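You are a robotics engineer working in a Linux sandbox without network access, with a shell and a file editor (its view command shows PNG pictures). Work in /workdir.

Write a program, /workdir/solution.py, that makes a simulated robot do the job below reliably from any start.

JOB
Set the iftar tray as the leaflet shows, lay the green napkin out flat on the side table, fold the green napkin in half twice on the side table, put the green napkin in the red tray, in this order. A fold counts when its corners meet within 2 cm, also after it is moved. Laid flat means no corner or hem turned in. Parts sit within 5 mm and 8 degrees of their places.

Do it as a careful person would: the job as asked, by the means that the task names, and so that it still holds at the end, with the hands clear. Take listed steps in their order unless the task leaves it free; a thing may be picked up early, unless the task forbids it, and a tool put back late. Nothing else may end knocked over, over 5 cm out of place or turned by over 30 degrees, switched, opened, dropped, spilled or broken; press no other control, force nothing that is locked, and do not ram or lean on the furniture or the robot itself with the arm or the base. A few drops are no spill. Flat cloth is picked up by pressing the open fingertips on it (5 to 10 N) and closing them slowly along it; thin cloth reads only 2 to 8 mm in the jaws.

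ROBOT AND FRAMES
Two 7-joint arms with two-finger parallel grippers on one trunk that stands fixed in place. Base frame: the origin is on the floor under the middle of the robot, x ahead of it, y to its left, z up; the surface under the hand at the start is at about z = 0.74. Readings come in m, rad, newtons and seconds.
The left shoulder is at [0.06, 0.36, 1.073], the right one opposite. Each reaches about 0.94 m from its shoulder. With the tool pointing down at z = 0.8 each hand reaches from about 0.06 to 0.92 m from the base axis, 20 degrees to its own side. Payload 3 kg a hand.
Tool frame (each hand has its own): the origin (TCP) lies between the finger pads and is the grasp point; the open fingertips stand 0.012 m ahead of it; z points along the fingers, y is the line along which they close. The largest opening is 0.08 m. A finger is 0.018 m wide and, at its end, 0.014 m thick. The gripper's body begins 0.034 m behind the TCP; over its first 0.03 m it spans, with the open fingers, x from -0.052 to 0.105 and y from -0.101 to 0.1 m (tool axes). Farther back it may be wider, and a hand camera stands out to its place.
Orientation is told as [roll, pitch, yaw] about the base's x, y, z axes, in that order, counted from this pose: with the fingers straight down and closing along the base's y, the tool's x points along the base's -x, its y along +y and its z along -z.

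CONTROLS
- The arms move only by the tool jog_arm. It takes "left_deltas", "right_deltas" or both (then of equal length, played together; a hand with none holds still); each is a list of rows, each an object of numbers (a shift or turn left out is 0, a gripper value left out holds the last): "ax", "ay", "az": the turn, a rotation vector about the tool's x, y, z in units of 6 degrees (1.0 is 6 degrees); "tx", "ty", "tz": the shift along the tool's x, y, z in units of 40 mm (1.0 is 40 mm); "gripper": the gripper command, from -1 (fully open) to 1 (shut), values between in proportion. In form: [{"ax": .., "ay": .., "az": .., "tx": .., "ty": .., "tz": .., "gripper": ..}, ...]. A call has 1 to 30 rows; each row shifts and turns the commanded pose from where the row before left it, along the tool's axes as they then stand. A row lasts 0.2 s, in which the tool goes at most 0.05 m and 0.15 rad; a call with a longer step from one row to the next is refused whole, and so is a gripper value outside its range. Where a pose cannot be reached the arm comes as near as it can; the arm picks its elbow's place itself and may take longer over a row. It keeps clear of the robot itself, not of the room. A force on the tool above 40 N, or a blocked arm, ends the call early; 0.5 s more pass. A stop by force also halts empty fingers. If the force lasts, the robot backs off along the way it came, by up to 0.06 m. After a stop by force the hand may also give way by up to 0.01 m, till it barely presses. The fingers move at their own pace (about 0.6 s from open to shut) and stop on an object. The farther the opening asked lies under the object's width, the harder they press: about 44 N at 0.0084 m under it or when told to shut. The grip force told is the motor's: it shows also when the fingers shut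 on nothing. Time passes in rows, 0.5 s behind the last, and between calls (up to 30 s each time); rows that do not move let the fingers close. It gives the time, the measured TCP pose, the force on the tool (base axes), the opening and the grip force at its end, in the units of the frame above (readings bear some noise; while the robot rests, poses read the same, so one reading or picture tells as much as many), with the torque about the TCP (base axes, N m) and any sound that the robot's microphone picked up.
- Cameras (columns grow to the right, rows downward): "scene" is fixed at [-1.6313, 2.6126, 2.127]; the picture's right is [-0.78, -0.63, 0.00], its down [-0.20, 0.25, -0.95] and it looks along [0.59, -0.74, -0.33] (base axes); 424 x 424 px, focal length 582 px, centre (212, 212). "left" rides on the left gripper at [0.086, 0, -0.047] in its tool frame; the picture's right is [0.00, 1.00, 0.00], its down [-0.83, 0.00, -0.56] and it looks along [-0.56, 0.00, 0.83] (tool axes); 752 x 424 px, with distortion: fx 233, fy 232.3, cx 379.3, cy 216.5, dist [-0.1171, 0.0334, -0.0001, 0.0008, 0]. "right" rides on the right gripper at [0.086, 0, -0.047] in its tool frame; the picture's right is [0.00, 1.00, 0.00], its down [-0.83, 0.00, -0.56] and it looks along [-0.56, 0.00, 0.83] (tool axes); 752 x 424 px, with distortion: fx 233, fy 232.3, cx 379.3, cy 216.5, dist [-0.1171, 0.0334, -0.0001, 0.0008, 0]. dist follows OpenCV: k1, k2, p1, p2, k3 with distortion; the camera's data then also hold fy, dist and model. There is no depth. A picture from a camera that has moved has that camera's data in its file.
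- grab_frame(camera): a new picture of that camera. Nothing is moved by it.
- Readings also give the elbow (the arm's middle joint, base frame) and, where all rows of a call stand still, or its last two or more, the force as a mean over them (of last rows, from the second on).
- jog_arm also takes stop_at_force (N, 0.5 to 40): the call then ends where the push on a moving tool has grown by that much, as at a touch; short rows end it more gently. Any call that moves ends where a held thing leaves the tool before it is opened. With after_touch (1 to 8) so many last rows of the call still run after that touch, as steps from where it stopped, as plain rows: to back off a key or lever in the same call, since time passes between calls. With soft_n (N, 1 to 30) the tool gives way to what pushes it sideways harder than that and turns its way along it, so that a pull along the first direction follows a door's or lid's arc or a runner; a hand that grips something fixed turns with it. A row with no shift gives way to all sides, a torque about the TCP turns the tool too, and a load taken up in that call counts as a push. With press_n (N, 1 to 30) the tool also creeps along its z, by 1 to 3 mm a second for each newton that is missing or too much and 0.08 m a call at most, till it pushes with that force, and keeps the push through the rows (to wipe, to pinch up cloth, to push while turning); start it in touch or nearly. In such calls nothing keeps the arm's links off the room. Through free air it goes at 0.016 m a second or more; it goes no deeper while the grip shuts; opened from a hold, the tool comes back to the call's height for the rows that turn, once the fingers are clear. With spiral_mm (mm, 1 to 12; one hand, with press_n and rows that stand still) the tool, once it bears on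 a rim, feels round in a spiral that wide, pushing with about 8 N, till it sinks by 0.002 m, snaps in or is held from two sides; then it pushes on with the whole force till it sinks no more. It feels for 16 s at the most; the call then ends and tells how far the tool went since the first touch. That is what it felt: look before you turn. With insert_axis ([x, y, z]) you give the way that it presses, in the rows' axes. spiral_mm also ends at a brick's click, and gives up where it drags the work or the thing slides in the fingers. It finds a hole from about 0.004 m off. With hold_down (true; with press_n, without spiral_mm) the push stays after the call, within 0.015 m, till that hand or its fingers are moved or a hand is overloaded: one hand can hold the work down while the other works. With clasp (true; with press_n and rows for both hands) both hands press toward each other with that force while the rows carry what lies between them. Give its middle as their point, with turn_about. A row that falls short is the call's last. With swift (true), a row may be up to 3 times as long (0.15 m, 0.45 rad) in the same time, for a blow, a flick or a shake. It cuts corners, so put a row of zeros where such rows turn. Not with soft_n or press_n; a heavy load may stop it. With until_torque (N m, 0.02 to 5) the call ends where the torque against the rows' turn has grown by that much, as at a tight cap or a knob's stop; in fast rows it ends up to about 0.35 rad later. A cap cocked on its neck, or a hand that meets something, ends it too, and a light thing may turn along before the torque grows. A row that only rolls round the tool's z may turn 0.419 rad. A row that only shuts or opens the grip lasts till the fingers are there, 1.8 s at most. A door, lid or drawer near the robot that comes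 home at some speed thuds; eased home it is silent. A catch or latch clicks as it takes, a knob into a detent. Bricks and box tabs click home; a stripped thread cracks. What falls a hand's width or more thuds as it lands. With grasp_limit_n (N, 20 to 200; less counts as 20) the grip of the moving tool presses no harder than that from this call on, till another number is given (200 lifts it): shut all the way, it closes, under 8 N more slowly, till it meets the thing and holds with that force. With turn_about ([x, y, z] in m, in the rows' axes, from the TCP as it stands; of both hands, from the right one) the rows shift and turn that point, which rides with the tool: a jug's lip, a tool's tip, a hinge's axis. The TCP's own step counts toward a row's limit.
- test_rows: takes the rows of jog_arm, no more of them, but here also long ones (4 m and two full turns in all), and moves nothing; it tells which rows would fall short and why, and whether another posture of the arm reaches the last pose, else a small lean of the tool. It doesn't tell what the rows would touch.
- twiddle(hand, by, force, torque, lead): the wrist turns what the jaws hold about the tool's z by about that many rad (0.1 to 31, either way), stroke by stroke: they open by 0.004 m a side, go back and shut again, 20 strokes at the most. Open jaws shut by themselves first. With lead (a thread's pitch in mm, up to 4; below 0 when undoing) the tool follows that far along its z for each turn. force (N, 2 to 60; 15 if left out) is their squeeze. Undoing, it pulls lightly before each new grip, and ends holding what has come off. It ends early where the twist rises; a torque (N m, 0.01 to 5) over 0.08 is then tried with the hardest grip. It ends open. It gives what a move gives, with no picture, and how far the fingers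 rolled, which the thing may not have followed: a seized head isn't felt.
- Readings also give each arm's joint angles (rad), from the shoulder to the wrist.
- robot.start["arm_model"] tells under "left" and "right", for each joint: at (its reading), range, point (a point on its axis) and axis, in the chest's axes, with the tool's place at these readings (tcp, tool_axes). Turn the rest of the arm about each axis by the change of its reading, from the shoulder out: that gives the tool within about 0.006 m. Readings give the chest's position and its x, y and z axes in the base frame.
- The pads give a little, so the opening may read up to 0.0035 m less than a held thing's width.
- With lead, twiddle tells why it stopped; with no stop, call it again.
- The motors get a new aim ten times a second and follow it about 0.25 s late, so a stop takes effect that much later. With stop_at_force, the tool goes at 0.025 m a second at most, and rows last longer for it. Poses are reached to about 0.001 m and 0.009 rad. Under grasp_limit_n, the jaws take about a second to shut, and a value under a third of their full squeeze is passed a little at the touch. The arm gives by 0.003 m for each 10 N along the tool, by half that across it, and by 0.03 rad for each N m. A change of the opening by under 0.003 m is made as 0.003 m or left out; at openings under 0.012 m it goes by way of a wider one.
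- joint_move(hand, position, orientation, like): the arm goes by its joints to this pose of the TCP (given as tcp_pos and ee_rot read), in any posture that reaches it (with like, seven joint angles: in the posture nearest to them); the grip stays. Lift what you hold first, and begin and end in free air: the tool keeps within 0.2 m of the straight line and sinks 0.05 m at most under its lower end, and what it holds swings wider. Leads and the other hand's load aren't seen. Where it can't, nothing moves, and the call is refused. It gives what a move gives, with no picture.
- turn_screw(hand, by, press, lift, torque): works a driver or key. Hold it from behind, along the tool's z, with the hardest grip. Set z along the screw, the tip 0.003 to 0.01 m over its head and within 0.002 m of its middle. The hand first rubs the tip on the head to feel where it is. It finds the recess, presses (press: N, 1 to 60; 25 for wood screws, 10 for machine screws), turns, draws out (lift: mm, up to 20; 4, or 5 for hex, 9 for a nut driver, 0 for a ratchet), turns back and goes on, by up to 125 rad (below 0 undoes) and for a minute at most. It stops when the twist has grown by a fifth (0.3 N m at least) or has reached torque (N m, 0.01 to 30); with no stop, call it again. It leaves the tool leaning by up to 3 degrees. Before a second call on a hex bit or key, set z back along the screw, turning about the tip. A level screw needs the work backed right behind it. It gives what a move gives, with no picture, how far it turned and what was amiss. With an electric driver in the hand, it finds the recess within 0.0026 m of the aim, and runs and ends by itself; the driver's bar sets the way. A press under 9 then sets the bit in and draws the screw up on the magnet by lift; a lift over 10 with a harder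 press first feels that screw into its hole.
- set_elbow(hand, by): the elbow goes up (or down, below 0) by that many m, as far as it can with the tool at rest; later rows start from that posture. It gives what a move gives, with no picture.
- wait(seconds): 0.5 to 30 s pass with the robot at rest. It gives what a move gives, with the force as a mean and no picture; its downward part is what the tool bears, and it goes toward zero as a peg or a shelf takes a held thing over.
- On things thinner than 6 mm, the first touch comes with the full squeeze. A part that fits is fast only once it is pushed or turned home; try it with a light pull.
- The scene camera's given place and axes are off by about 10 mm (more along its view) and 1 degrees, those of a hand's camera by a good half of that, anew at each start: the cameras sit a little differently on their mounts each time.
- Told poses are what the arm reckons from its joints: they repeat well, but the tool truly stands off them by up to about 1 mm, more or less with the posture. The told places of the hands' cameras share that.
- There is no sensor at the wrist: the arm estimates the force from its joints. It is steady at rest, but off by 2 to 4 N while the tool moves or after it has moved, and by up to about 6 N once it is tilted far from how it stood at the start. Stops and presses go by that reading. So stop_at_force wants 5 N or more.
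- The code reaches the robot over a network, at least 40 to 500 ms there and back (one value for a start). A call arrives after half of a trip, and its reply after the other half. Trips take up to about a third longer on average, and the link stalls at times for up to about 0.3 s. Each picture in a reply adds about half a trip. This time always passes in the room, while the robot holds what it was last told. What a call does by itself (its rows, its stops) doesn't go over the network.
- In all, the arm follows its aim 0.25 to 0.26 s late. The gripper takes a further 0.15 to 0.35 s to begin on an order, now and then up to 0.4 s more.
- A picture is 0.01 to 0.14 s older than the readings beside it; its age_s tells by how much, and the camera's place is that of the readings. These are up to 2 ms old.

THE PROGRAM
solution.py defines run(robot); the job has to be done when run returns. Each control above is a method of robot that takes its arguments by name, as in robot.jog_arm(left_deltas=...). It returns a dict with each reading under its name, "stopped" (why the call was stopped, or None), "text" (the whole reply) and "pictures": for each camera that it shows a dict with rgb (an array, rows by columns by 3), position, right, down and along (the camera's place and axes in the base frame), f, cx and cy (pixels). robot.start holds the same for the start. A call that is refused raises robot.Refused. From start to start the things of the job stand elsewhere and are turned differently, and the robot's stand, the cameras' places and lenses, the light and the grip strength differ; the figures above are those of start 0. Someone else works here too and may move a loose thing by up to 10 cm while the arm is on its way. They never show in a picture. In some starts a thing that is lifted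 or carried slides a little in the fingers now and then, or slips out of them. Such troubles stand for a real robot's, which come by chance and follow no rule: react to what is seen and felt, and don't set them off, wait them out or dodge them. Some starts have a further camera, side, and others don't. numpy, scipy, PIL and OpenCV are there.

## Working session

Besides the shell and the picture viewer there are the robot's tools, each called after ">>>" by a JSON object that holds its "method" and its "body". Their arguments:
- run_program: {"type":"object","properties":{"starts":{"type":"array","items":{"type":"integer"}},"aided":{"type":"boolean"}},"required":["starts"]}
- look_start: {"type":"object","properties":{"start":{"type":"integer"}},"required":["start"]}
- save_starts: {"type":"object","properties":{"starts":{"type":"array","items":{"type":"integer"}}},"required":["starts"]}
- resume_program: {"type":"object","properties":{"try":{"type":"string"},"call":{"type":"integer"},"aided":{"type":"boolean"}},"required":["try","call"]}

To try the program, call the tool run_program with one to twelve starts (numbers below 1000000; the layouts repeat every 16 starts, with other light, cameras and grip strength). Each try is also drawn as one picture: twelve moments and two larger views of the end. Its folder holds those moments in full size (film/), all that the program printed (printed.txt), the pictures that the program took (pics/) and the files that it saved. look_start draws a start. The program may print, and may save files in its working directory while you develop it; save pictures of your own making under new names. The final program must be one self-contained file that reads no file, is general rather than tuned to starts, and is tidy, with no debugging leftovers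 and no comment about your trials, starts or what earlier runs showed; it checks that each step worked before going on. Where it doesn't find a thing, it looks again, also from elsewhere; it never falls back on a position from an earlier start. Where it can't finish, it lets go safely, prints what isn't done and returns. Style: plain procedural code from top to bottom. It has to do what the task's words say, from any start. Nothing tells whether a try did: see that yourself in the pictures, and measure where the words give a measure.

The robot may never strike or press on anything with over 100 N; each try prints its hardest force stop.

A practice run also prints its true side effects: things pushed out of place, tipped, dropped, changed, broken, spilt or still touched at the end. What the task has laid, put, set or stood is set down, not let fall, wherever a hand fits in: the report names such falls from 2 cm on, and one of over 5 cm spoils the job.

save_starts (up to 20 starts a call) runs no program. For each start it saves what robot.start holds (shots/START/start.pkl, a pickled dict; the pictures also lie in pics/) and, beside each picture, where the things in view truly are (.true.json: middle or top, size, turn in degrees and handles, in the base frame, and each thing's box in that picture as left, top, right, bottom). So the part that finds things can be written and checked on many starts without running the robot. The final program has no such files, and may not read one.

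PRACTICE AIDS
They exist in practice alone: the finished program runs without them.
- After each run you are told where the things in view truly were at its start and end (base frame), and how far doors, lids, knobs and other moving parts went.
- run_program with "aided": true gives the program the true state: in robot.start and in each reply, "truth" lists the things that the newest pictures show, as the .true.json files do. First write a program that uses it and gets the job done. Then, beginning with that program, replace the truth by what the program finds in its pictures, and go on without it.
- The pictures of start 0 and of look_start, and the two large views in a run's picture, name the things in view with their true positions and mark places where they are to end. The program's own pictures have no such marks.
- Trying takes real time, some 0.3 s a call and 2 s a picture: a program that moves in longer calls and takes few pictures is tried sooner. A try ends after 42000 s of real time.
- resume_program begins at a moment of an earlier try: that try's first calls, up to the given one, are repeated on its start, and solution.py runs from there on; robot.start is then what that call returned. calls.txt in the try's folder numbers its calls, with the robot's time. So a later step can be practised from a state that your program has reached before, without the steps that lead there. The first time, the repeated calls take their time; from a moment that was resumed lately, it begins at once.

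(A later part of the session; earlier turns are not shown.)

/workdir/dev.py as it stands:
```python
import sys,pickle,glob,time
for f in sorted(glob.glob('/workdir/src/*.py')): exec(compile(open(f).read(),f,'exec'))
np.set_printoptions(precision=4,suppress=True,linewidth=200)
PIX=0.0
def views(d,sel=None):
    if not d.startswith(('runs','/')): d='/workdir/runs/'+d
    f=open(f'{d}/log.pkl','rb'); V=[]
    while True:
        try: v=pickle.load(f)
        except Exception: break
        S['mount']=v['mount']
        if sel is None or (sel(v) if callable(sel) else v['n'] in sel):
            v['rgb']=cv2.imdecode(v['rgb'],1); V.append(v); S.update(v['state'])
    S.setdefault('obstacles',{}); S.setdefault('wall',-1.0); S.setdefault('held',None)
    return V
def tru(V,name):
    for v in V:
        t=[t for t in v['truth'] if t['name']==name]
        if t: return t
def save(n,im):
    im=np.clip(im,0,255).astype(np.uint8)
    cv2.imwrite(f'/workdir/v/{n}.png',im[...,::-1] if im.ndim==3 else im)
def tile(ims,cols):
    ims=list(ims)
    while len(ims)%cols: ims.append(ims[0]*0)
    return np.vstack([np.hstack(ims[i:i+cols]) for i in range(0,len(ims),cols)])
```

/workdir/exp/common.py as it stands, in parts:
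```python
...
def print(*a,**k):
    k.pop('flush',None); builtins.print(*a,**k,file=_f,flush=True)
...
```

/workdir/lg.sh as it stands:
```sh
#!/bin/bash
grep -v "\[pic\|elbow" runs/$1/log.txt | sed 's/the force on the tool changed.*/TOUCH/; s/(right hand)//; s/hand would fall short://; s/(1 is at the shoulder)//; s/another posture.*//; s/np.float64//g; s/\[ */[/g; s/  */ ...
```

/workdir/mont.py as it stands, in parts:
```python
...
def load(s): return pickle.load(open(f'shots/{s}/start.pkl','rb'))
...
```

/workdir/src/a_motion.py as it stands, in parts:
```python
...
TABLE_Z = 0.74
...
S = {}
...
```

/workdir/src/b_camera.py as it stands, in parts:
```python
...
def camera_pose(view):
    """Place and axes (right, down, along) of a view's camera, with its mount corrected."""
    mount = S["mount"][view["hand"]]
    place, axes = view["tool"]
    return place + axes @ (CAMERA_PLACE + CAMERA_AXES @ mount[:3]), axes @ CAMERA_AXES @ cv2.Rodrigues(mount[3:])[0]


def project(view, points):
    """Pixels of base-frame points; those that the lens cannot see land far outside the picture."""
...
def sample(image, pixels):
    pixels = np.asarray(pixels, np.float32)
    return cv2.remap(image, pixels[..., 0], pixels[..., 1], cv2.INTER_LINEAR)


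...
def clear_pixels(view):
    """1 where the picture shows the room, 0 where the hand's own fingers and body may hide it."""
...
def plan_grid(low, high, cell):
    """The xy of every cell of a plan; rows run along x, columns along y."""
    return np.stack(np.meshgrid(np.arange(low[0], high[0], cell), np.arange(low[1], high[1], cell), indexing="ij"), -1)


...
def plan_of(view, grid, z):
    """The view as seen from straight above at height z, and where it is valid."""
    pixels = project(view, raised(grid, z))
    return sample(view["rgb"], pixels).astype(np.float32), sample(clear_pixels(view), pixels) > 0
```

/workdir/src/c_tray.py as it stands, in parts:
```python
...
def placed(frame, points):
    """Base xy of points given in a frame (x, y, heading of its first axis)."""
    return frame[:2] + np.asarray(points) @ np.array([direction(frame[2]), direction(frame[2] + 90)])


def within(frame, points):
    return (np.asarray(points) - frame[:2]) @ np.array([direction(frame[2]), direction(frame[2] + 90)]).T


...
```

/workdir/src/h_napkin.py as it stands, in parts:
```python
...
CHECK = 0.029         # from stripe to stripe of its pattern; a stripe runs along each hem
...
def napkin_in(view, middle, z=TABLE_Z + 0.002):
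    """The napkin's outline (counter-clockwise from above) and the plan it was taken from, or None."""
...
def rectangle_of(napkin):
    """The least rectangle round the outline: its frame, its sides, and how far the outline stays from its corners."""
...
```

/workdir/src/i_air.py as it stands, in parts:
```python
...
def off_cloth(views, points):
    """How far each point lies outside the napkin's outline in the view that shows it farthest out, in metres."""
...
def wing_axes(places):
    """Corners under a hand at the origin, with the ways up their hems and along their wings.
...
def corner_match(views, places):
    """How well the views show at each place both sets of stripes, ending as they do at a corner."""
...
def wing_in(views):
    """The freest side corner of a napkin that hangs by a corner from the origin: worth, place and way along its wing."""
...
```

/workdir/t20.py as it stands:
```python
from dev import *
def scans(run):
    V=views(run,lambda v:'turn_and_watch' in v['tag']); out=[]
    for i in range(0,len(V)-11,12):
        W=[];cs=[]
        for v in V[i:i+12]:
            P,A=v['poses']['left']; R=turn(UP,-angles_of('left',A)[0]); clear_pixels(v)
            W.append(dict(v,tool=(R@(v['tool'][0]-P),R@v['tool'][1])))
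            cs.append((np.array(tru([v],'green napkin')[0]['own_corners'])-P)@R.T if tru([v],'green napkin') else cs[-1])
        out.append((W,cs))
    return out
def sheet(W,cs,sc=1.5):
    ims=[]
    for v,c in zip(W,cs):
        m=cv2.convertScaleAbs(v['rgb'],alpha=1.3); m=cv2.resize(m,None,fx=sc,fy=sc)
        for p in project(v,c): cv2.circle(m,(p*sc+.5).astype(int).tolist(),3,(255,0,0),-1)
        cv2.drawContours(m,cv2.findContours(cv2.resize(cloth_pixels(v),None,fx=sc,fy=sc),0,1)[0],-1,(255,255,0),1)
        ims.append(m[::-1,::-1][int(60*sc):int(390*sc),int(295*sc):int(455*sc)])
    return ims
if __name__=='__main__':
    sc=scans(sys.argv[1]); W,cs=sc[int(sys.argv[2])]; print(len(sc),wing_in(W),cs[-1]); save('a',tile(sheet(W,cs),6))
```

View /workdir/v/a.png

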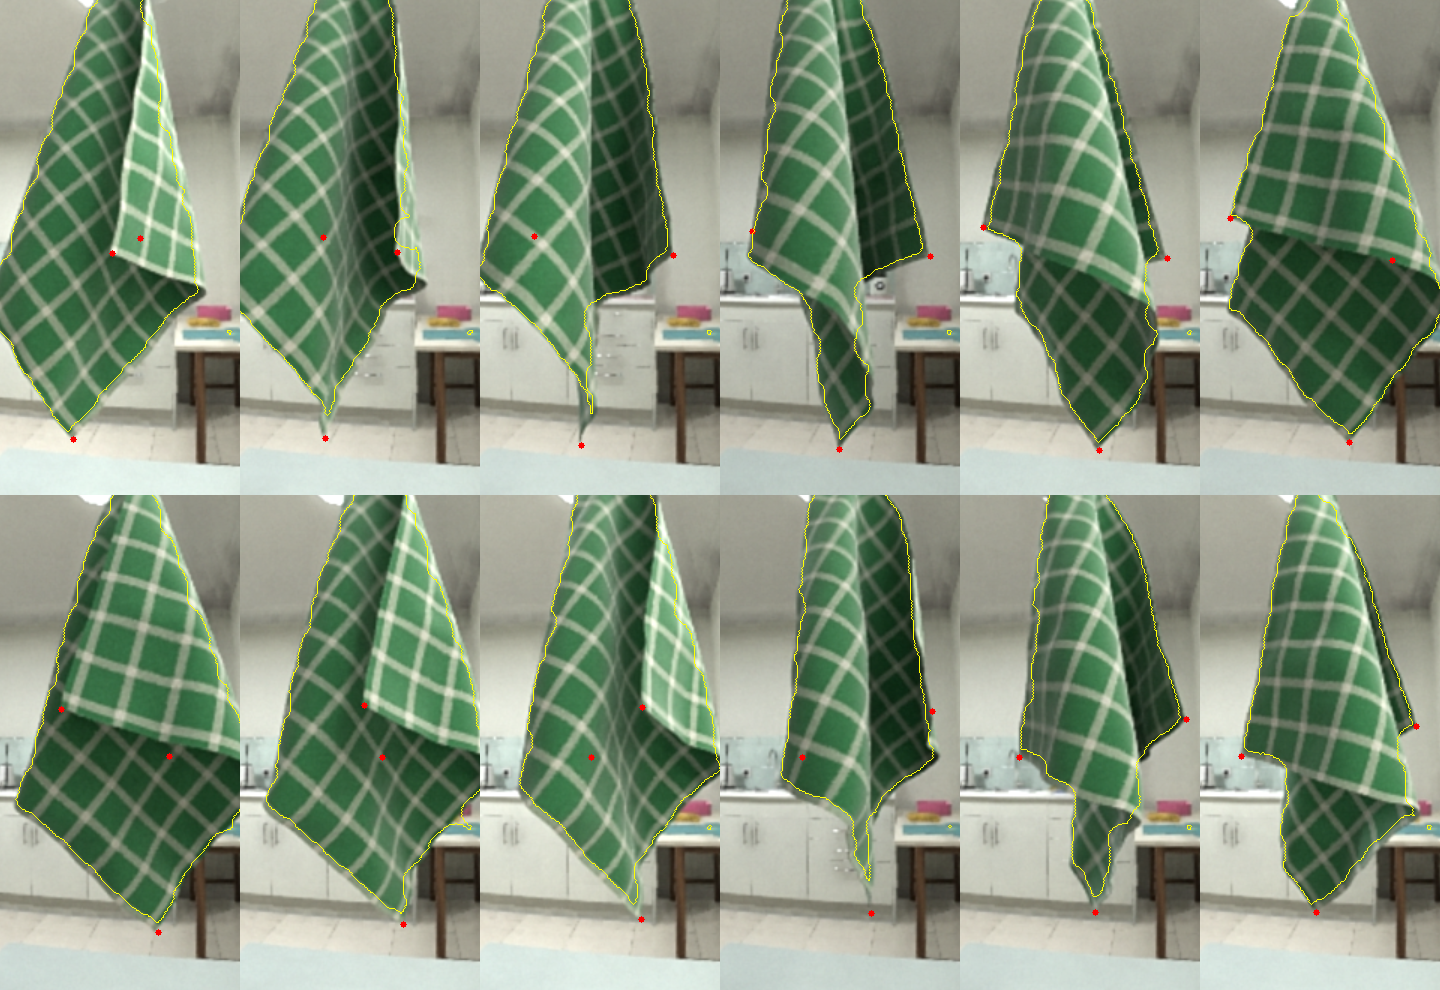

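```bash
cd /workdir && cat > t21.py <<'EOF'
from t20 import *
ALL=[]
for s in (0,1,2,3,4,6,7,8,9,10,11,14):
    for k,(W,cs) in enumerate(scans(f'037_start{s}')):
        C=np.median(cs[1:],0); r=np.linalg.norm(C,axis=1); ALL.append((f'{s}.{k}',[{x:v[x] for x in v if x not in('truth','poses','state')} for v in W],C[np.argsort(r)],{h:m.copy() for h,m in S['mount'].items()}))
pickle.dump(ALL,open('/tmp/scans.pkl','wb')); print(len(ALL))
ims=[]
for name,W,C,m in ALL:
    if name in('10.2','10.0','0.0','8.0','2.0','11.0'):
        for v in W[0:12:2]:
            red, green, blue = np.moveaxis(cv2.GaussianBlur(v["rgb"].astype(np.float32), (0, 0), 0.8), -1, 0)
            g=(green-red)/(green+15); plain=np.median(g[np.abs(g)<0.15])
            a=cv2.applyColorMap(np.clip((g-plain)*800+40,0,255).astype(np.uint8),cv2.COLORMAP_JET)[...,::-1]
            ims.append(np.hstack([v['rgb'][::-1,::-1][110:370,305:445],a[::-1,::-1][110:370,305:445]]))
save('a',tile(ims,6))
EOF
python3 t21.py
```

```text
28
```

View /workdir/v/a.png

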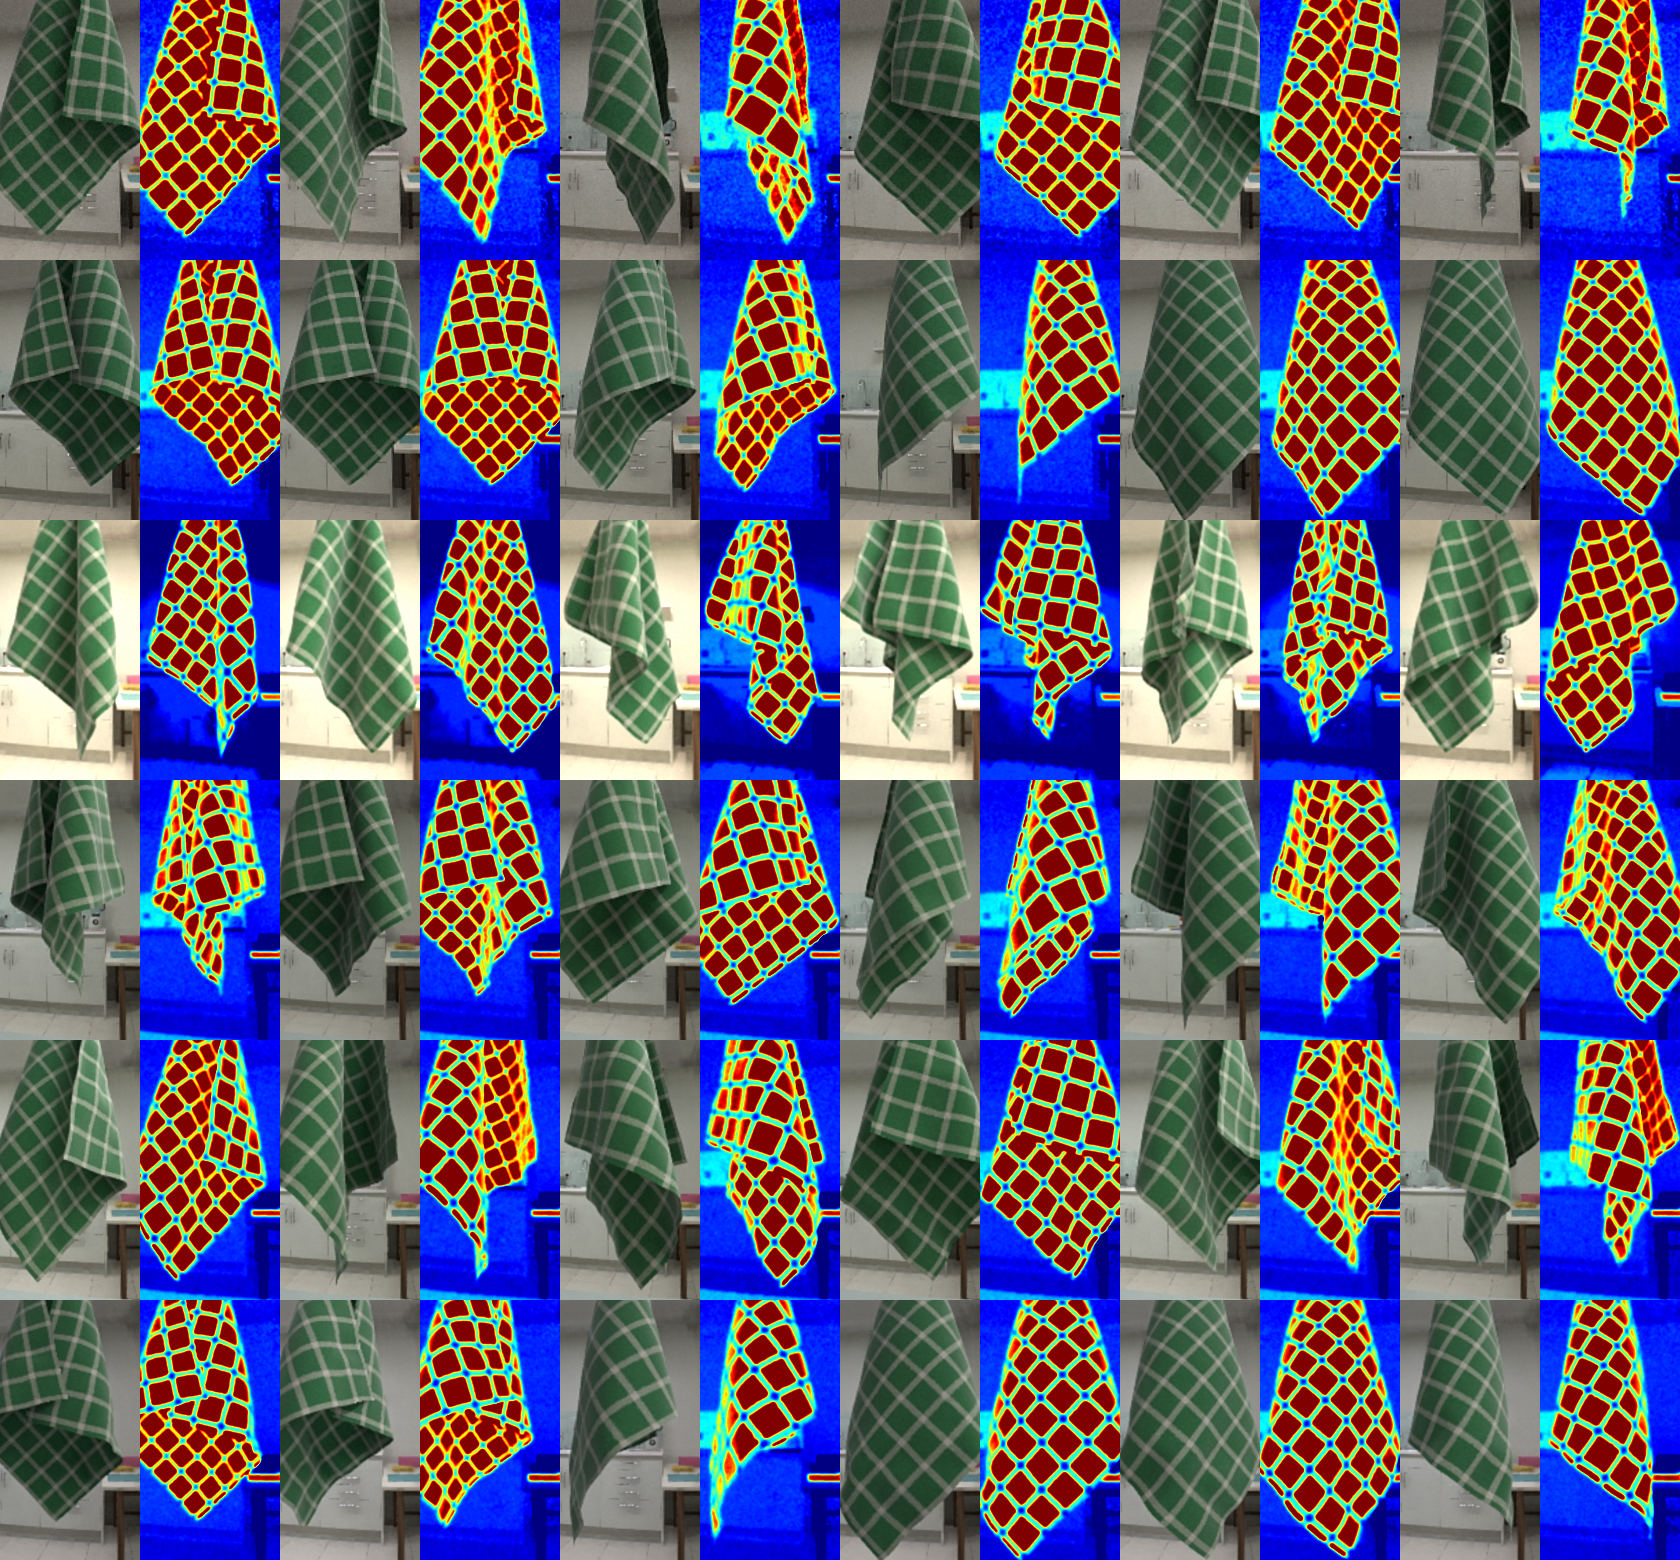

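```bash
cd /workdir && cat > t22.py <<'EOF'
from dev import *
from multiprocessing import Pool
cv2.setNumThreads(1)
ALL=pickle.load(open('/tmp/scans.pkl','rb'))
def green_of(view):
    red, green, blue = np.moveaxis(cv2.GaussianBlur(view["rgb"].astype(np.float32), (0, 0), 0.8), -1, 0)
    return (green - red) / (green + 15), green > 1.08 * blue
def masks(W,more):
    G=[green_of(v) for v in W]
    least=np.min([cv2.GaussianBlur(g,(0,0),1.5) for g,_ in G],0)
    for v,(g,nb) in zip(W,G):
        plain=np.median(g[np.abs(g)<0.15])
        thr=np.clip(cv2.dilate(least,np.ones((5,5)))+more,plain+more,plain+0.14)
        mask=((g>thr)&nb).astype(np.uint8)
        mask = cv2.morphologyEx(mask, cv2.MORPH_OPEN, np.ones((2, 2)))
        mask = cv2.morphologyEx(mask, cv2.MORPH_CLOSE, cv2.getStructuringElement(cv2.MORPH_ELLIPSE, (21, 21)))
        v["cloth"] = cv2.fillPoly(mask, cv2.findContours(mask, cv2.RETR_EXTERNAL, cv2.CHAIN_APPROX_SIMPLE)[0], 1)
        v["paleness"] = -g
        v["off_cloth"] = ndimage.distance_transform_edt(1 - v["cloth"]).astype(np.float32) * clear_pixels(v)
def job(i):
    name,W,C,m=ALL[i]; S['mount']=m; o=f'{name:5} r{(np.linalg.norm(C[1:3],axis=1)*1000).round()}'
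    for more in (0.14,0.08):
        masks(W,more); w,c,d=wing_in(W)
        o+=f' | {w:.2f} e{1000*np.linalg.norm(C[1:3]-c,axis=1).min():3.0f} off {(off_cloth(W,C[1:3])*1000).round()}' if c is not None else ' | none'
    return o
if __name__=='__main__':
    t=time.time()
    for o in Pool(2).map(job,range(len(ALL))): print(o)
    print(time.time()-t)
EOF
python3 t22.py
```

```text
0.0   r[265. 282.] | 1.50 e 73 off [0. 1.] | 1.52 e 73 off [0. 1.]
0.1   r[268. 281.] | 1.50 e 41 off [0. 4.] | 1.40 e 41 off [0. 4.]
0.2   r[274. 286.] | 2.09 e  7 off [8. 7.] | 2.13 e  7 off [7. 7.]
1.0   r[289. 290.] | 1.86 e 11 off [6. 9.] | 1.94 e  9 off [6. 9.]
1.1   r[289. 290.] | 1.98 e  7 off [ 6. 10.] | 2.01 e  7 off [ 6. 10.]
1.2   r[270. 286.] | 1.46 e  7 off [7. 4.] | 1.49 e  8 off [5. 4.]
2.0   r[275. 276.] | 1.04 e 82 off [0. 0.] | 1.01 e 84 off [0. 0.]
2.1   r[275. 277.] | 1.19 e 61 off [0. 0.] | 1.06 e 84 off [0. 0.]
3.0   r[272. 279.] | 1.92 e  3 off [3. 8.] | 2.16 e  5 off [3. 7.]
4.0   r[264. 283.] | 1.06 e 59 off [0. 0.] | 0.89 e 69 off [0. 0.]
4.1   r[264. 284.] | 1.21 e 68 off [0. 0.] | 1.19 e 58 off [0. 0.]
6.0   r[295. 303.] | 2.08 e  7 off [10.  7.] | 2.15 e  6 off [10.  5.]
6.1   r[295. 303.] | 2.18 e  6 off [13.  7.] | 2.21 e  6 off [13.  5.]
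7.0   r[277. 286.] | 1.70 e 10 off [11.  7.] | 1.66 e  9 off [11.  6.]
7.1   r[272. 293.] | 2.66 e  7 off [2. 9.] | 2.67 e  6 off [2. 9.]
7.2   r[273. 293.] | 2.19 e  6 off [6. 9.] | 2.19 e  6 off [5. 9.]
8.0   r[274. 280.] | 3.07 e 22 off [7. 0.] | 3.26 e 20 off [5. 0.]
8.1   r[274. 280.] | 3.27 e 19 off [6. 0.] | 3.23 e 19 off [5. 0.]
9.0   r[273. 278.] | 1.74 e  5 off [4. 8.] | 1.74 e  4 off [4. 7.]
10.0  r[262. 276.] | 1.69 e 61 off [ 0. 13.] | 1.45 e  5 off [ 0. 12.]
10.1  r[264. 277.] | 1.25 e 70 off [ 0. 15.] | 1.60 e 60 off [ 0. 15.]
10.2  r[267. 287.] | 1.64 e102 off [ 7. 10.] | 1.67 e103 off [5. 9.]
10.3  r[268. 287.] | 1.34 e 98 off [ 8. 10.] | 1.42 e 98 off [4. 9.]
11.0  r[262. 280.] | 1.07 e 60 off [3. 0.] | 1.04 e 62 off [3. 0.]
11.1  r[264. 281.] | 1.09 e 80 off [3. 0.] | 0.98 e 58 off [3. 0.]
11.2  r[255. 280.] | 1.96 e  5 off [0. 8.] | 1.80 e  4 off [0. 8.]
14.0  r[278. 289.] | 1.99 e  8 off [7. 9.] | 2.02 e  6 off [7. 9.]
14.1  r[282. 282.] | 2.24 e  6 off [7. 5.] | 2.18 e  7 off [7. 4.]
91.46033143997192
```

```bash
cd /workdir && cat > t23.py <<'EOF'
from t22 import *
def job(i):
    name,W,C,m=ALL[i]; S['mount']=m; masks(W,0.08); o=f'{name:5}'
    rng=np.random.default_rng(0)
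    for c in C[1:3]:
        r=np.linalg.norm(c); N=6000
        P=np.column_stack([c[0]+rng.uniform(-.01,.01,N),c[1]+rng.uniform(-.01,.01,N),r+rng.uniform(-.008,.008,N),rng.uniform(0,360,N),rng.normal(0,.15,N)])
        for _ in range(3):
            M=corner_match(W,P); P=P[np.argsort(-M)[:60]]; P=np.vstack([P,np.repeat(P,25,0)+rng.normal(size=(1500,5))*[.0015,.0015,.0015,6,.06]])
        M=corner_match(W,P); b=P[[M.argmax()]]; k,u,w=wing_axes(b)
        out=lambda a,l:1000*off_cloth(W,k+a*u+l*w)[0]
        o+=f" | M{M.max():.2f} e{1000*np.linalg.norm(k-c):2.0f} r{b[0,2]:.3f} h{b[0,3]%360:3.0f} s{b[0,4]:5.2f} free {out(.02,-.012):2.0f} {out(-.012,.005):2.0f} in {out(.012,.012):2.0f} {out(.005,.04):2.0f}"
    return o
if __name__=='__main__':
    for o in Pool(2).map(job,[i for i,a in enumerate(ALL) if a[0] not in('0.1','1.1','2.1','4.1','6.1','7.2','8.1','11.1')]): print(o)
EOF
timeout 500 python3 t23.py
```

```text
0.0   | M2.02 e 6 r0.267 h  4 s 0.34 free  0  0 in  0 10 | M0.91 e15 r0.273 h203 s 0.29 free  0  0 in  0  0
0.2   | M1.26 e15 r0.286 h170 s 0.13 free  5  8 in  0  1 | M2.24 e 5 r0.290 h 59 s 0.19 free  7 19 in  1  6
1.0   | M2.04 e 6 r0.293 h356 s 0.22 free  9 20 in  2  4 | M1.26 e12 r0.295 h343 s 0.04 free 20 27 in  4  4
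1.2   | M1.33 e11 r0.265 h318 s 0.18 free 17 13 in  0  0 | M1.54 e 7 r0.282 h325 s 0.11 free  8 12 in  1  5
2.0   | M1.22 e 9 r0.273 h  1 s 0.24 free  0  0 in  0  0 | M0.76 e13 r0.278 h 35 s 0.17 free  0  0 in  0  0
3.0   | M1.30 e 6 r0.271 h197 s 0.13 free  5 11 in  4  7 | M2.18 e 6 r0.283 h 64 s 0.01 free 16 20 in  0  4
4.0   | M0.64 e13 r0.264 h126 s 0.15 free  0  0 in  0  0 | M1.17 e13 r0.286 h  1 s 0.10 free  0  5 in  0  0
6.0   | M2.30 e 7 r0.300 h334 s 0.02 free 11 22 in  7  7 | M1.64 e 8 r0.308 h269 s 0.13 free 12 21 in  3  8
7.0   | M1.91 e 8 r0.283 h 38 s 0.01 free 10 16 in  6  4 | M0.62 e11 r0.288 h201 s 0.27 free  0 12 in  5 22
7.1   | M1.71 e15 r0.272 h 61 s 0.26 free 15 11 in  4  0 | M2.65 e 8 r0.299 h289 s-0.09 free 12 21 in  0  0
8.0   | M3.01 e14 r0.275 h117 s 0.04 free 21 19 in  1  0 | M1.89 e10 r0.273 h 45 s 0.20 free  0  5 in  0  3
9.0   | M0.91 e12 r0.275 h202 s 0.08 free 13 15 in 12 12 | M1.77 e 5 r0.280 h 53 s 0.07 free 12 21 in  2  5
10.0  | M2.50 e 6 r0.260 h353 s 0.32 free  3  0 in  4  0 | M1.65 e 7 r0.277 h 73 s-0.05 free 12 17 in  6  4
10.1  | M2.27 e 6 r0.264 h342 s 0.21 free  5  0 in  0  0 | M1.59 e 8 r0.277 h 71 s-0.05 free 14 18 in 10  7
10.2  | M1.29 e 4 r0.266 h 76 s 0.14 free 10 14 in  4  1 | M1.60 e 6 r0.290 h269 s 0.01 free 18 23 in  2  7
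10.3  | M1.34 e 9 r0.267 h 84 s 0.08 free 13 16 in  6  0 | M1.50 e 5 r0.290 h268 s-0.02 free 20 22 in  4  6
11.0  | M1.50 e 5 r0.266 h 39 s 0.07 free  9  0 in 10  4 | M0.59 e10 r0.289 h181 s 0.16 free  0  2 in  0  5
11.2  | M1.05 e 7 r0.259 h200 s 0.20 free  0  0 in  0  0 | M2.08 e 5 r0.282 h 48 s 0.07 free 17 20 in  3  2
14.0  | M2.22 e 6 r0.281 h 49 s 0.17 free 10 20 in  5  3 | M0.74 e 9 r0.295 h254 s 0.04 free 11 22 in  5  6
14.1  | M2.24 e 6 r0.287 h 31 s 0.06 free 10 20 in  4  5 | M1.16 e 9 r0.288 h207 s 0.10 free  9  8 in  6 12
```

```bash
cd /workdir && cat > t24.py <<'EOF'
import t22
from t22 import *
import dev
def make(kind):
  def corner_match(views, places):
    corners, ups, wings = wing_axes(places)
    up, along = 0.005 + CHECK / 4 * np.arange(-4, 10), 0.005 + CHECK / 4 * np.arange(-4, 7)
    points = corners[:, None, None] + up[:, None, None] * ups[:, None, None] + along[:, None] * wings[:, None, None]
    stripes = np.array([3.0, -1, -1, -1] * 3)
    fits=[]
    for view in views:
        pixels = project(view, points.reshape(len(places), -1, 3))
        pale = sample(view["paleness"], pixels).reshape(points.shape[:3])
        spread = pale[:, 4:, 4:].std((1, 2)) + 0.02
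        fit = 1
        for rows in (pale, pale.swapaxes(1, 2)):
            pattern = stripes[:rows.shape[1] - 4] - stripes[:rows.shape[1] - 4].mean()
            strength = pattern @ rows[:, 4:] / (len(pattern) * pattern.std())
            fit = fit * np.maximum(strength[:, 5:8].mean(1) - np.maximum(strength[:, :3].mean(1), 0), 0) / spread
        sight=corners-camera_pose(view)[0]; facing=np.abs((np.cross(ups,wings)*sight).sum(1))/np.linalg.norm(sight,axis=1)
        fits.append(fit*(np.clip(facing/0.6,0,1) if kind&1 else 1))
    fits=np.array(fits)
    return np.sqrt((fits**2).sum(0))*2 if kind&2 else fits.sum(0)
  return corner_match
def job(i):
    name,W,C,m=ALL[i]; S['mount']=m; o=f'{name:5}'; masks(W,0.08)
    for kind in (1,2,3):
        dev.corner_match=make(kind); w,c,d=wing_in(W)
        o+=f' | {w:.2f} e{1000*np.linalg.norm(C[1:3]-c,axis=1).min():3.0f} r{np.linalg.norm(c):.3f} z{d[2]:5.2f}' if c is not None else ' | none'
    return o
if __name__=='__main__':
    for o in Pool(2).map(job,range(len(ALL))): print(o)
EOF
timeout 550 python3 t24.py
```

```text
0.0   | 1.45 e 73 r0.253 z-0.39 | 1.42 e 73 r0.252 z-0.41 | 1.38 e 73 r0.252 z-0.41
0.1   | 1.30 e 41 r0.279 z 0.05 | 1.51 e 40 r0.280 z 0.13 | 1.48 e 40 r0.281 z 0.11
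0.2   | 1.99 e 10 r0.293 z-0.24 | 2.01 e 10 r0.293 z-0.25 | 1.98 e 10 r0.293 z-0.26
1.0   | 1.80 e 13 r0.296 z-0.13 | 1.96 e  8 r0.293 z-0.30 | 1.96 e  8 r0.294 z-0.30
1.1   | 1.82 e  8 r0.294 z-0.21 | 1.99 e  7 r0.293 z-0.29 | 1.87 e  7 r0.294 z-0.22
1.2   | 1.39 e  9 r0.283 z-0.23 | 1.60 e 11 r0.265 z-0.36 | 1.58 e  8 r0.283 z-0.19
2.0   | 1.07 e 79 r0.267 z-0.40 | 1.05 e 84 r0.253 z-0.38 | 1.15 e 60 r0.293 z-0.19
2.1   | 1.12 e 85 r0.271 z-0.39 | 1.10 e 83 r0.253 z-0.37 | 1.07 e 85 r0.252 z-0.37
3.0   | 2.03 e  6 r0.283 z-0.15 | 1.85 e  4 r0.282 z-0.19 | 1.82 e  4 r0.282 z-0.18
4.0   | 0.96 e 60 r0.265 z-0.23 | 1.24 e 56 r0.299 z-0.28 | 1.34 e 69 r0.299 z 0.01
4.1   | 1.28 e 68 r0.299 z 0.02 | 1.33 e 56 r0.271 z-0.29 | 1.38 e 68 r0.298 z-0.05
6.0   | 1.97 e  7 r0.300 z-0.03 | 1.86 e  6 r0.299 z-0.11 | 1.92 e  6 r0.299 z-0.10
6.1   | 2.07 e  7 r0.301 z-0.10 | 2.07 e  6 r0.300 z-0.10 | 2.00 e  6 r0.299 z-0.11
7.0   | 1.59 e 10 r0.283 z-0.16 | 1.56 e 10 r0.283 z-0.16 | 1.60 e  8 r0.282 z-0.17
7.1   | 2.59 e  7 r0.298 z-0.18 | 2.41 e  9 r0.298 z-0.17 | 2.38 e  6 r0.298 z-0.18
7.2   | 2.12 e  5 r0.295 z-0.28 | 2.04 e  5 r0.294 z-0.32 | 2.03 e  7 r0.294 z-0.30
8.0   | 3.25 e 19 r0.275 z-0.37 | 2.63 e 19 r0.276 z-0.35 | 2.63 e 19 r0.276 z-0.34
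8.1   | 3.23 e 19 r0.276 z-0.33 | 2.66 e 18 r0.276 z-0.37 | 2.60 e 18 r0.277 z-0.34
9.0   | 1.67 e  5 r0.281 z-0.18 | 1.63 e  4 r0.280 z-0.20 | 1.63 e  3 r0.280 z-0.19
10.0  | 1.69 e 62 r0.292 z-0.31 | 1.66 e 61 r0.292 z-0.28 | 1.60 e  3 r0.278 z-0.08
10.1  | 1.68 e 62 r0.292 z-0.30 | 1.93 e 62 r0.292 z-0.31 | 1.79 e 60 r0.292 z-0.28
10.2  | 1.59 e103 r0.252 z-0.27 | 1.58 e  6 r0.290 z-0.23 | 1.38 e 16 r0.292 z-0.12
10.3  | 1.75 e 91 r0.292 z-0.32 | 1.22 e 97 r0.253 z-0.20 | 1.16 e  7 r0.267 z-0.26
11.0  | 1.05 e 28 r0.275 z-0.09 | 1.32 e 28 r0.281 z 0.06 | 1.18 e 62 r0.255 z-0.25
11.1  | 0.94 e 58 r0.252 z-0.29 | 1.34 e 77 r0.264 z-0.44 | 1.07 e 74 r0.263 z-0.44
11.2  | 1.91 e  5 r0.283 z-0.19 | 1.84 e  3 r0.281 z-0.28 | 1.82 e  8 r0.284 z-0.16
14.0  | 1.99 e  7 r0.281 z-0.31 | 2.06 e  8 r0.283 z-0.22 | 2.04 e  7 r0.283 z-0.23
14.1  | 2.05 e  8 r0.289 z-0.20 | 2.09 e  7 r0.288 z-0.24 | 2.01 e  6 r0.287 z-0.27
```

```bash
cd /workdir && for s in 0 1 3 7 11 14; do echo "== $s"; ./lg.sh 037_start$s | grep -A2 -E "area 0.9" | cut -c1-200; done; python3 - <<'EOF'
from dev import *
ims=[]
for s in (0,1,3,7,11,14):
    for v in views(f'037_start{s}',lambda v:'see_napkin' in v['tag']):
        t=tru([v],'green napkin')
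        if t and float(str(t[0]['lies_open']).strip('%'))>(0.95 if float(str(t[0]['lies_open']).strip('%'))<=1 else 95):
            c=np.array(t[0]['centre'][:2]); im,_=plan_of(v,plan_grid(c-.18,c+.18,.00075),TABLE_Z+.002); ims.append(im[::-1,::-1]*1.2); print(s,t[0]); break
save('a',tile(ims,3))
EOF
```

```text
== 0
 area 0.982 True [0.582 0.134 87.65 ] [307. 301.] [3. 11. 4. 15.]
 napkin [[0.439, 0.295, 0.741], [0.423, -0.006, 0.741], [0.727, -0.028, 0.741], [0.728, 0.265, 0.741]] 0.98 0.748
 dist [290, 293, 301, 304, 408, 432]
== 1
 area 0.974 True [0.556 0.151 -83.339] [306. 300.] [14. 10. 5. 7.]
 napkin [[0.722, 0.018, 0.741], [0.688, 0.316, 0.741], [0.386, 0.288, 0.741], [0.419, -0.012, 0.741]] 0.98 0.748
 dist [299, 301, 303, 304, 424, 431]
== 3
 area 0.976 True [0.528 0.307 1.706] [305. 301.] [14. 4. 10. 4.]
 napkin [[0.669, 0.462, 0.741], [0.366, 0.453, 0.741], [0.379, 0.153, 0.741], [0.683, 0.159, 0.741]] 0.98 0.748
 dist [300, 303, 303, 304, 423, 432]
== 7
 area 0.972 True [0.566 0.227 -1.432] [305. 302.] [10. 13. 11. 2.]
 napkin [[0.417, 0.38, 0.741], [0.72, 0.371, 0.741], [0.721, 0.068, 0.741], [0.415, 0.082, 0.744]] 0.98 0.747
 dist [298, 303, 303, 306, 420, 435]
== 11
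 area 0.97 True [0.575 0.201 1.975] [304. 303.] [17. 5. 9. 3.]
 napkin [[0.706, 0.351, 0.746], [0.732, 0.051, 0.741], [0.427, 0.043, 0.741], [0.417, 0.343, 0.748]] 0.98 0.748
 dist [289, 300, 301, 305, 415, 429]
== 14
 area 0.971 True [0.569 0.195 87.693] [308. 302.] [12. 13. 3. 13.]
 napkin [[0.427, 0.355, 0.741], [0.726, 0.332, 0.743], [0.717, 0.029, 0.744], [0.413, 0.054, 0.741]] 0.98 0.745
 dist [299, 301, 303, 305, 418, 436]
0 {'name': 'green napkin', 'centre': [0.584, 0.133, 0.741], 'corners': [[0.423, -0.006, 0.741], [0.727, -0.028, 0.741], [0.739, 0.26, 0.747], [0.439, 0.295, 0.741]], 'top_z': 0.748, 'own_corners': [[0.439, 0.295, 0.741], [0.423, -0.006, 0.741], [0.727, -0.028, 0.741], [0.728, 0.265, 0.741]], 'lies_open': 0.98}
1 {'name': 'green napkin', 'centre': [0.554, 0.154, 0.741], 'corners': [[0.386, 0.288, 0.741], [0.419, -0.012, 0.741], [0.722, 0.018, 0.741], [0.688, 0.316, 0.741]], 'top_z': 0.748, 'own_corners': [[0.722, 0.018, 0.741], [0.688, 0.316, 0.741], [0.386, 0.288, 0.741], [0.419, -0.012, 0.741]], 'lies_open': 0.98}
3 {'name': 'green napkin', 'centre': [0.526, 0.306, 0.741], 'corners': [[0.366, 0.453, 0.741], [0.379, 0.153, 0.741], [0.683, 0.159, 0.741], [0.669, 0.462, 0.741]], 'top_z': 0.748, 'own_corners': [[0.669, 0.462, 0.741], [0.366, 0.453, 0.741], [0.379, 0.153, 0.741], [0.683, 0.159, 0.741]], 'lies_open': 0.98}
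7 {'name': 'green napkin', 'centre': [0.569, 0.225, 0.741], 'corners': [[0.417, 0.38, 0.741], [0.415, 0.082, 0.744], [0.721, 0.068, 0.741], [0.72, 0.371, 0.741]], 'top_z': 0.747, 'own_corners': [[0.417, 0.38, 0.741], [0.72, 0.371, 0.741], [0.721, 0.068, 0.741], [0.415, 0.082, 0.744]], 'lies_open': 0.98}
11 {'name': 'green napkin', 'centre': [0.573, 0.199, 0.741], 'corners': [[0.417, 0.343, 0.748], [0.427, 0.043, 0.741], [0.732, 0.051, 0.741], [0.706, 0.351, 0.746]], 'top_z': 0.748, 'own_corners': [[0.706, 0.351, 0.746], [0.732, 0.051, 0.741], [0.427, 0.043, 0.741], [0.417, 0.343, 0.748]], 'lies_open': 0.98}
14 {'name': 'green napkin', 'centre': [0.572, 0.192, 0.741], 'corners': [[0.413, 0.054, 0.741], [0.717, 0.029, 0.744], [0.726, 0.332, 0.743], [0.427, 0.355, 0.741]], 'top_z': 0.745, 'own_corners': [[0.427, 0.355, 0.741], [0.726, 0.332, 0.743], [0.717, 0.029, 0.744], [0.413, 0.054, 0.741]], 'lies_open': 0.98}Traceback (most recent call last):
  File "<stdin>", line 8, in <module>
  File "/workdir/dev.py", line 26, in tile
    return np.vstack([np.hstack(ims[i:i+cols]) for i in range(0,len(ims),cols)])
                      ~~~~~~~~~^^^^^^^^^^^^^^^
    return _nx.concatenate(arrs, 1, dtype=dtype, casting=casting)
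           ~~~~~~~~~~~~~~~^^^^^^^^^^^^^^^^^^^^^^^^^^^^^^^^^^^^^^^
ValueError: all the input array dimensions except for the concatenation axis must match exactly, but along dimension 0, the array at index 0 has size 481 and the array at index 1 has size 480
```

View /workdir/v/a.png

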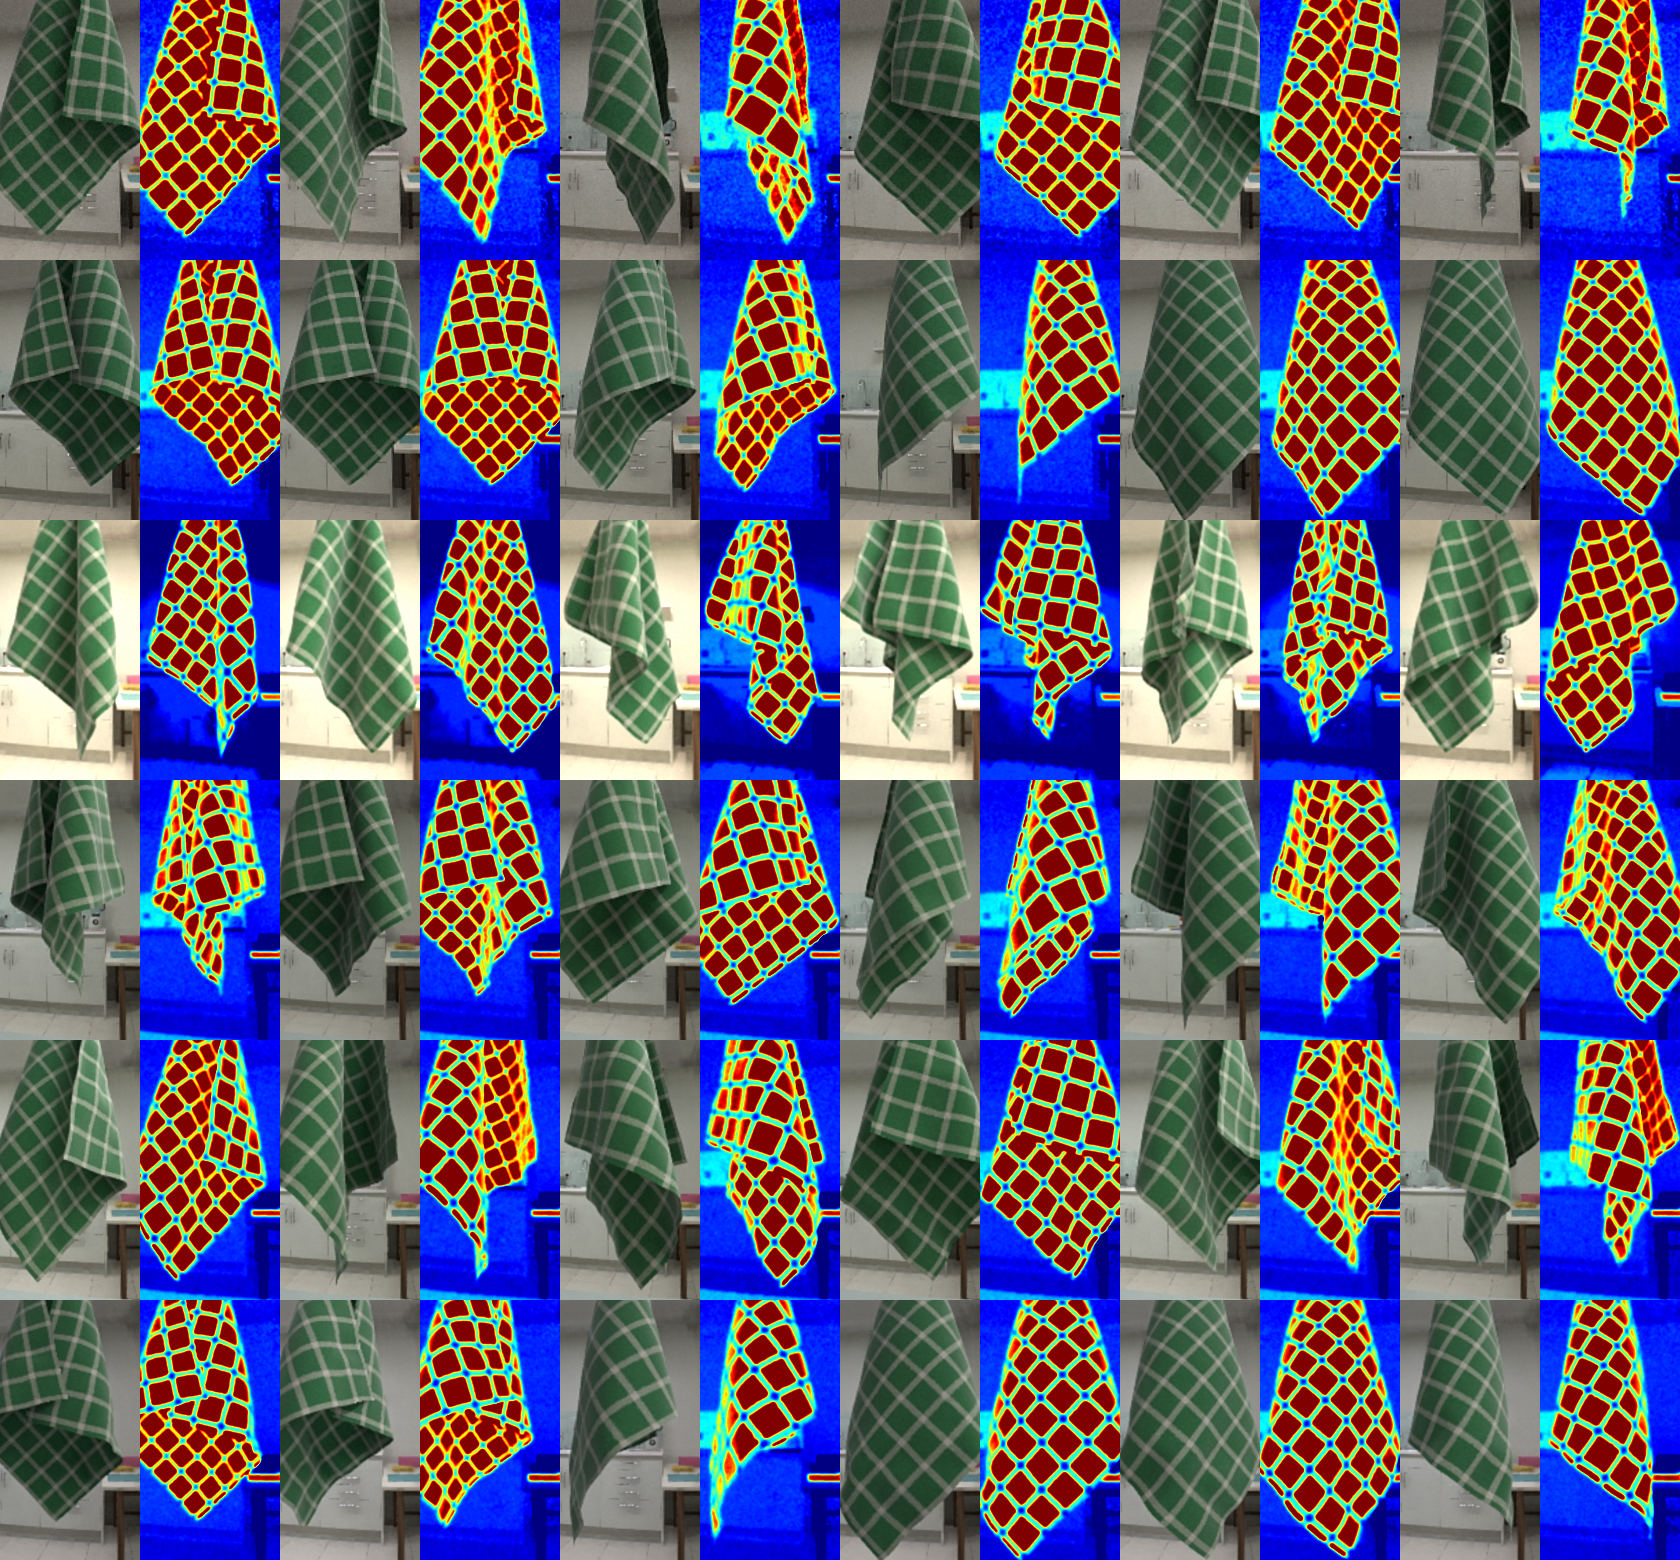

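```bash
cd /workdir && cat > t25.py <<'EOF'
from dev import *
ims=[]
for s in (0,1,3,7,11,14):
    for v in views(f'037_start{s}',lambda v:'see_napkin' in v['tag']):
        t=tru([v],'green napkin')
        if t and t[0]['lies_open']>0.95:
            n=napkin_in(v,np.array(t[0]['centre'][:2]))
            F=rectangle_of(n)[0]; L=within(F,n['outline'])
            tips=[]
            for sx,sy in ((1,1),(-1,1),(-1,-1),(1,-1)):
                P=L*[sx,sy]; a=P[(P[:,0]>.12)&(P[:,1]>.05)&(P[:,1]<.12)]; b=P[(P[:,1]>.12)&(P[:,0]>.05)&(P[:,0]<.12)]
                k=np.array([np.polyval(np.polyfit(a[:,1],a[:,0],1),.15),np.polyval(np.polyfit(b[:,0],b[:,1],1),.15)])
                tips.append(1000*(k.sum()-P.sum(1).max())/2**.5)
                c=placed(F,k*[sx,sy]); im,_=plan_of(v,c+plan_grid([-.05,-.05],[.0499,.0499],.0005),TABLE_Z+.002); im=np.ascontiguousarray(im[::-1,::-1]*1.2)
                cv2.putText(im,f'{s}: {tips[-1]:.0f}',(5,20),0,.6,(255,0,0),2); ims.append(im)
            print(s,np.round(tips)); break
save('a',tile(ims,8))
EOF
python3 t25.py
```

```text
0 [2. 1. 4. 5.]
1 [10. -0.  2.  2.]Traceback (most recent call last):
  File "/workdir/t25.py", line 12, in <module>
    k=np.array([np.polyval(np.polyfit(a[:,1],a[:,0],1),.15),np.polyval(np.polyfit(b[:,0],b[:,1],1),.15)])
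                                                                       ~~~~~~~~~~^^^^^^^^^^^^^^^^^
    raise TypeError("expected non-empty vector for x")
TypeError: expected non-empty vector for x
```

```bash
cd /workdir && sed -i "s/if t and t\[0\]\['lies_open'\]>0.95:/if t and t[0]['lies_open']>0.95 and (napkin_in(v,np.array(t[0]['centre'][:2])) or {}).get('whole'):/" t25.py && python3 t25.py
```

```text
0 [2. 1. 4. 5.]
1 [10. -0.  2.  2.]
3 [7. 4. 0. 4.]
7 [ 9.  1.  1. -3.]
11 [9. 3. 1. 3.]
14 [ 8.  2. -1. -3.]
```

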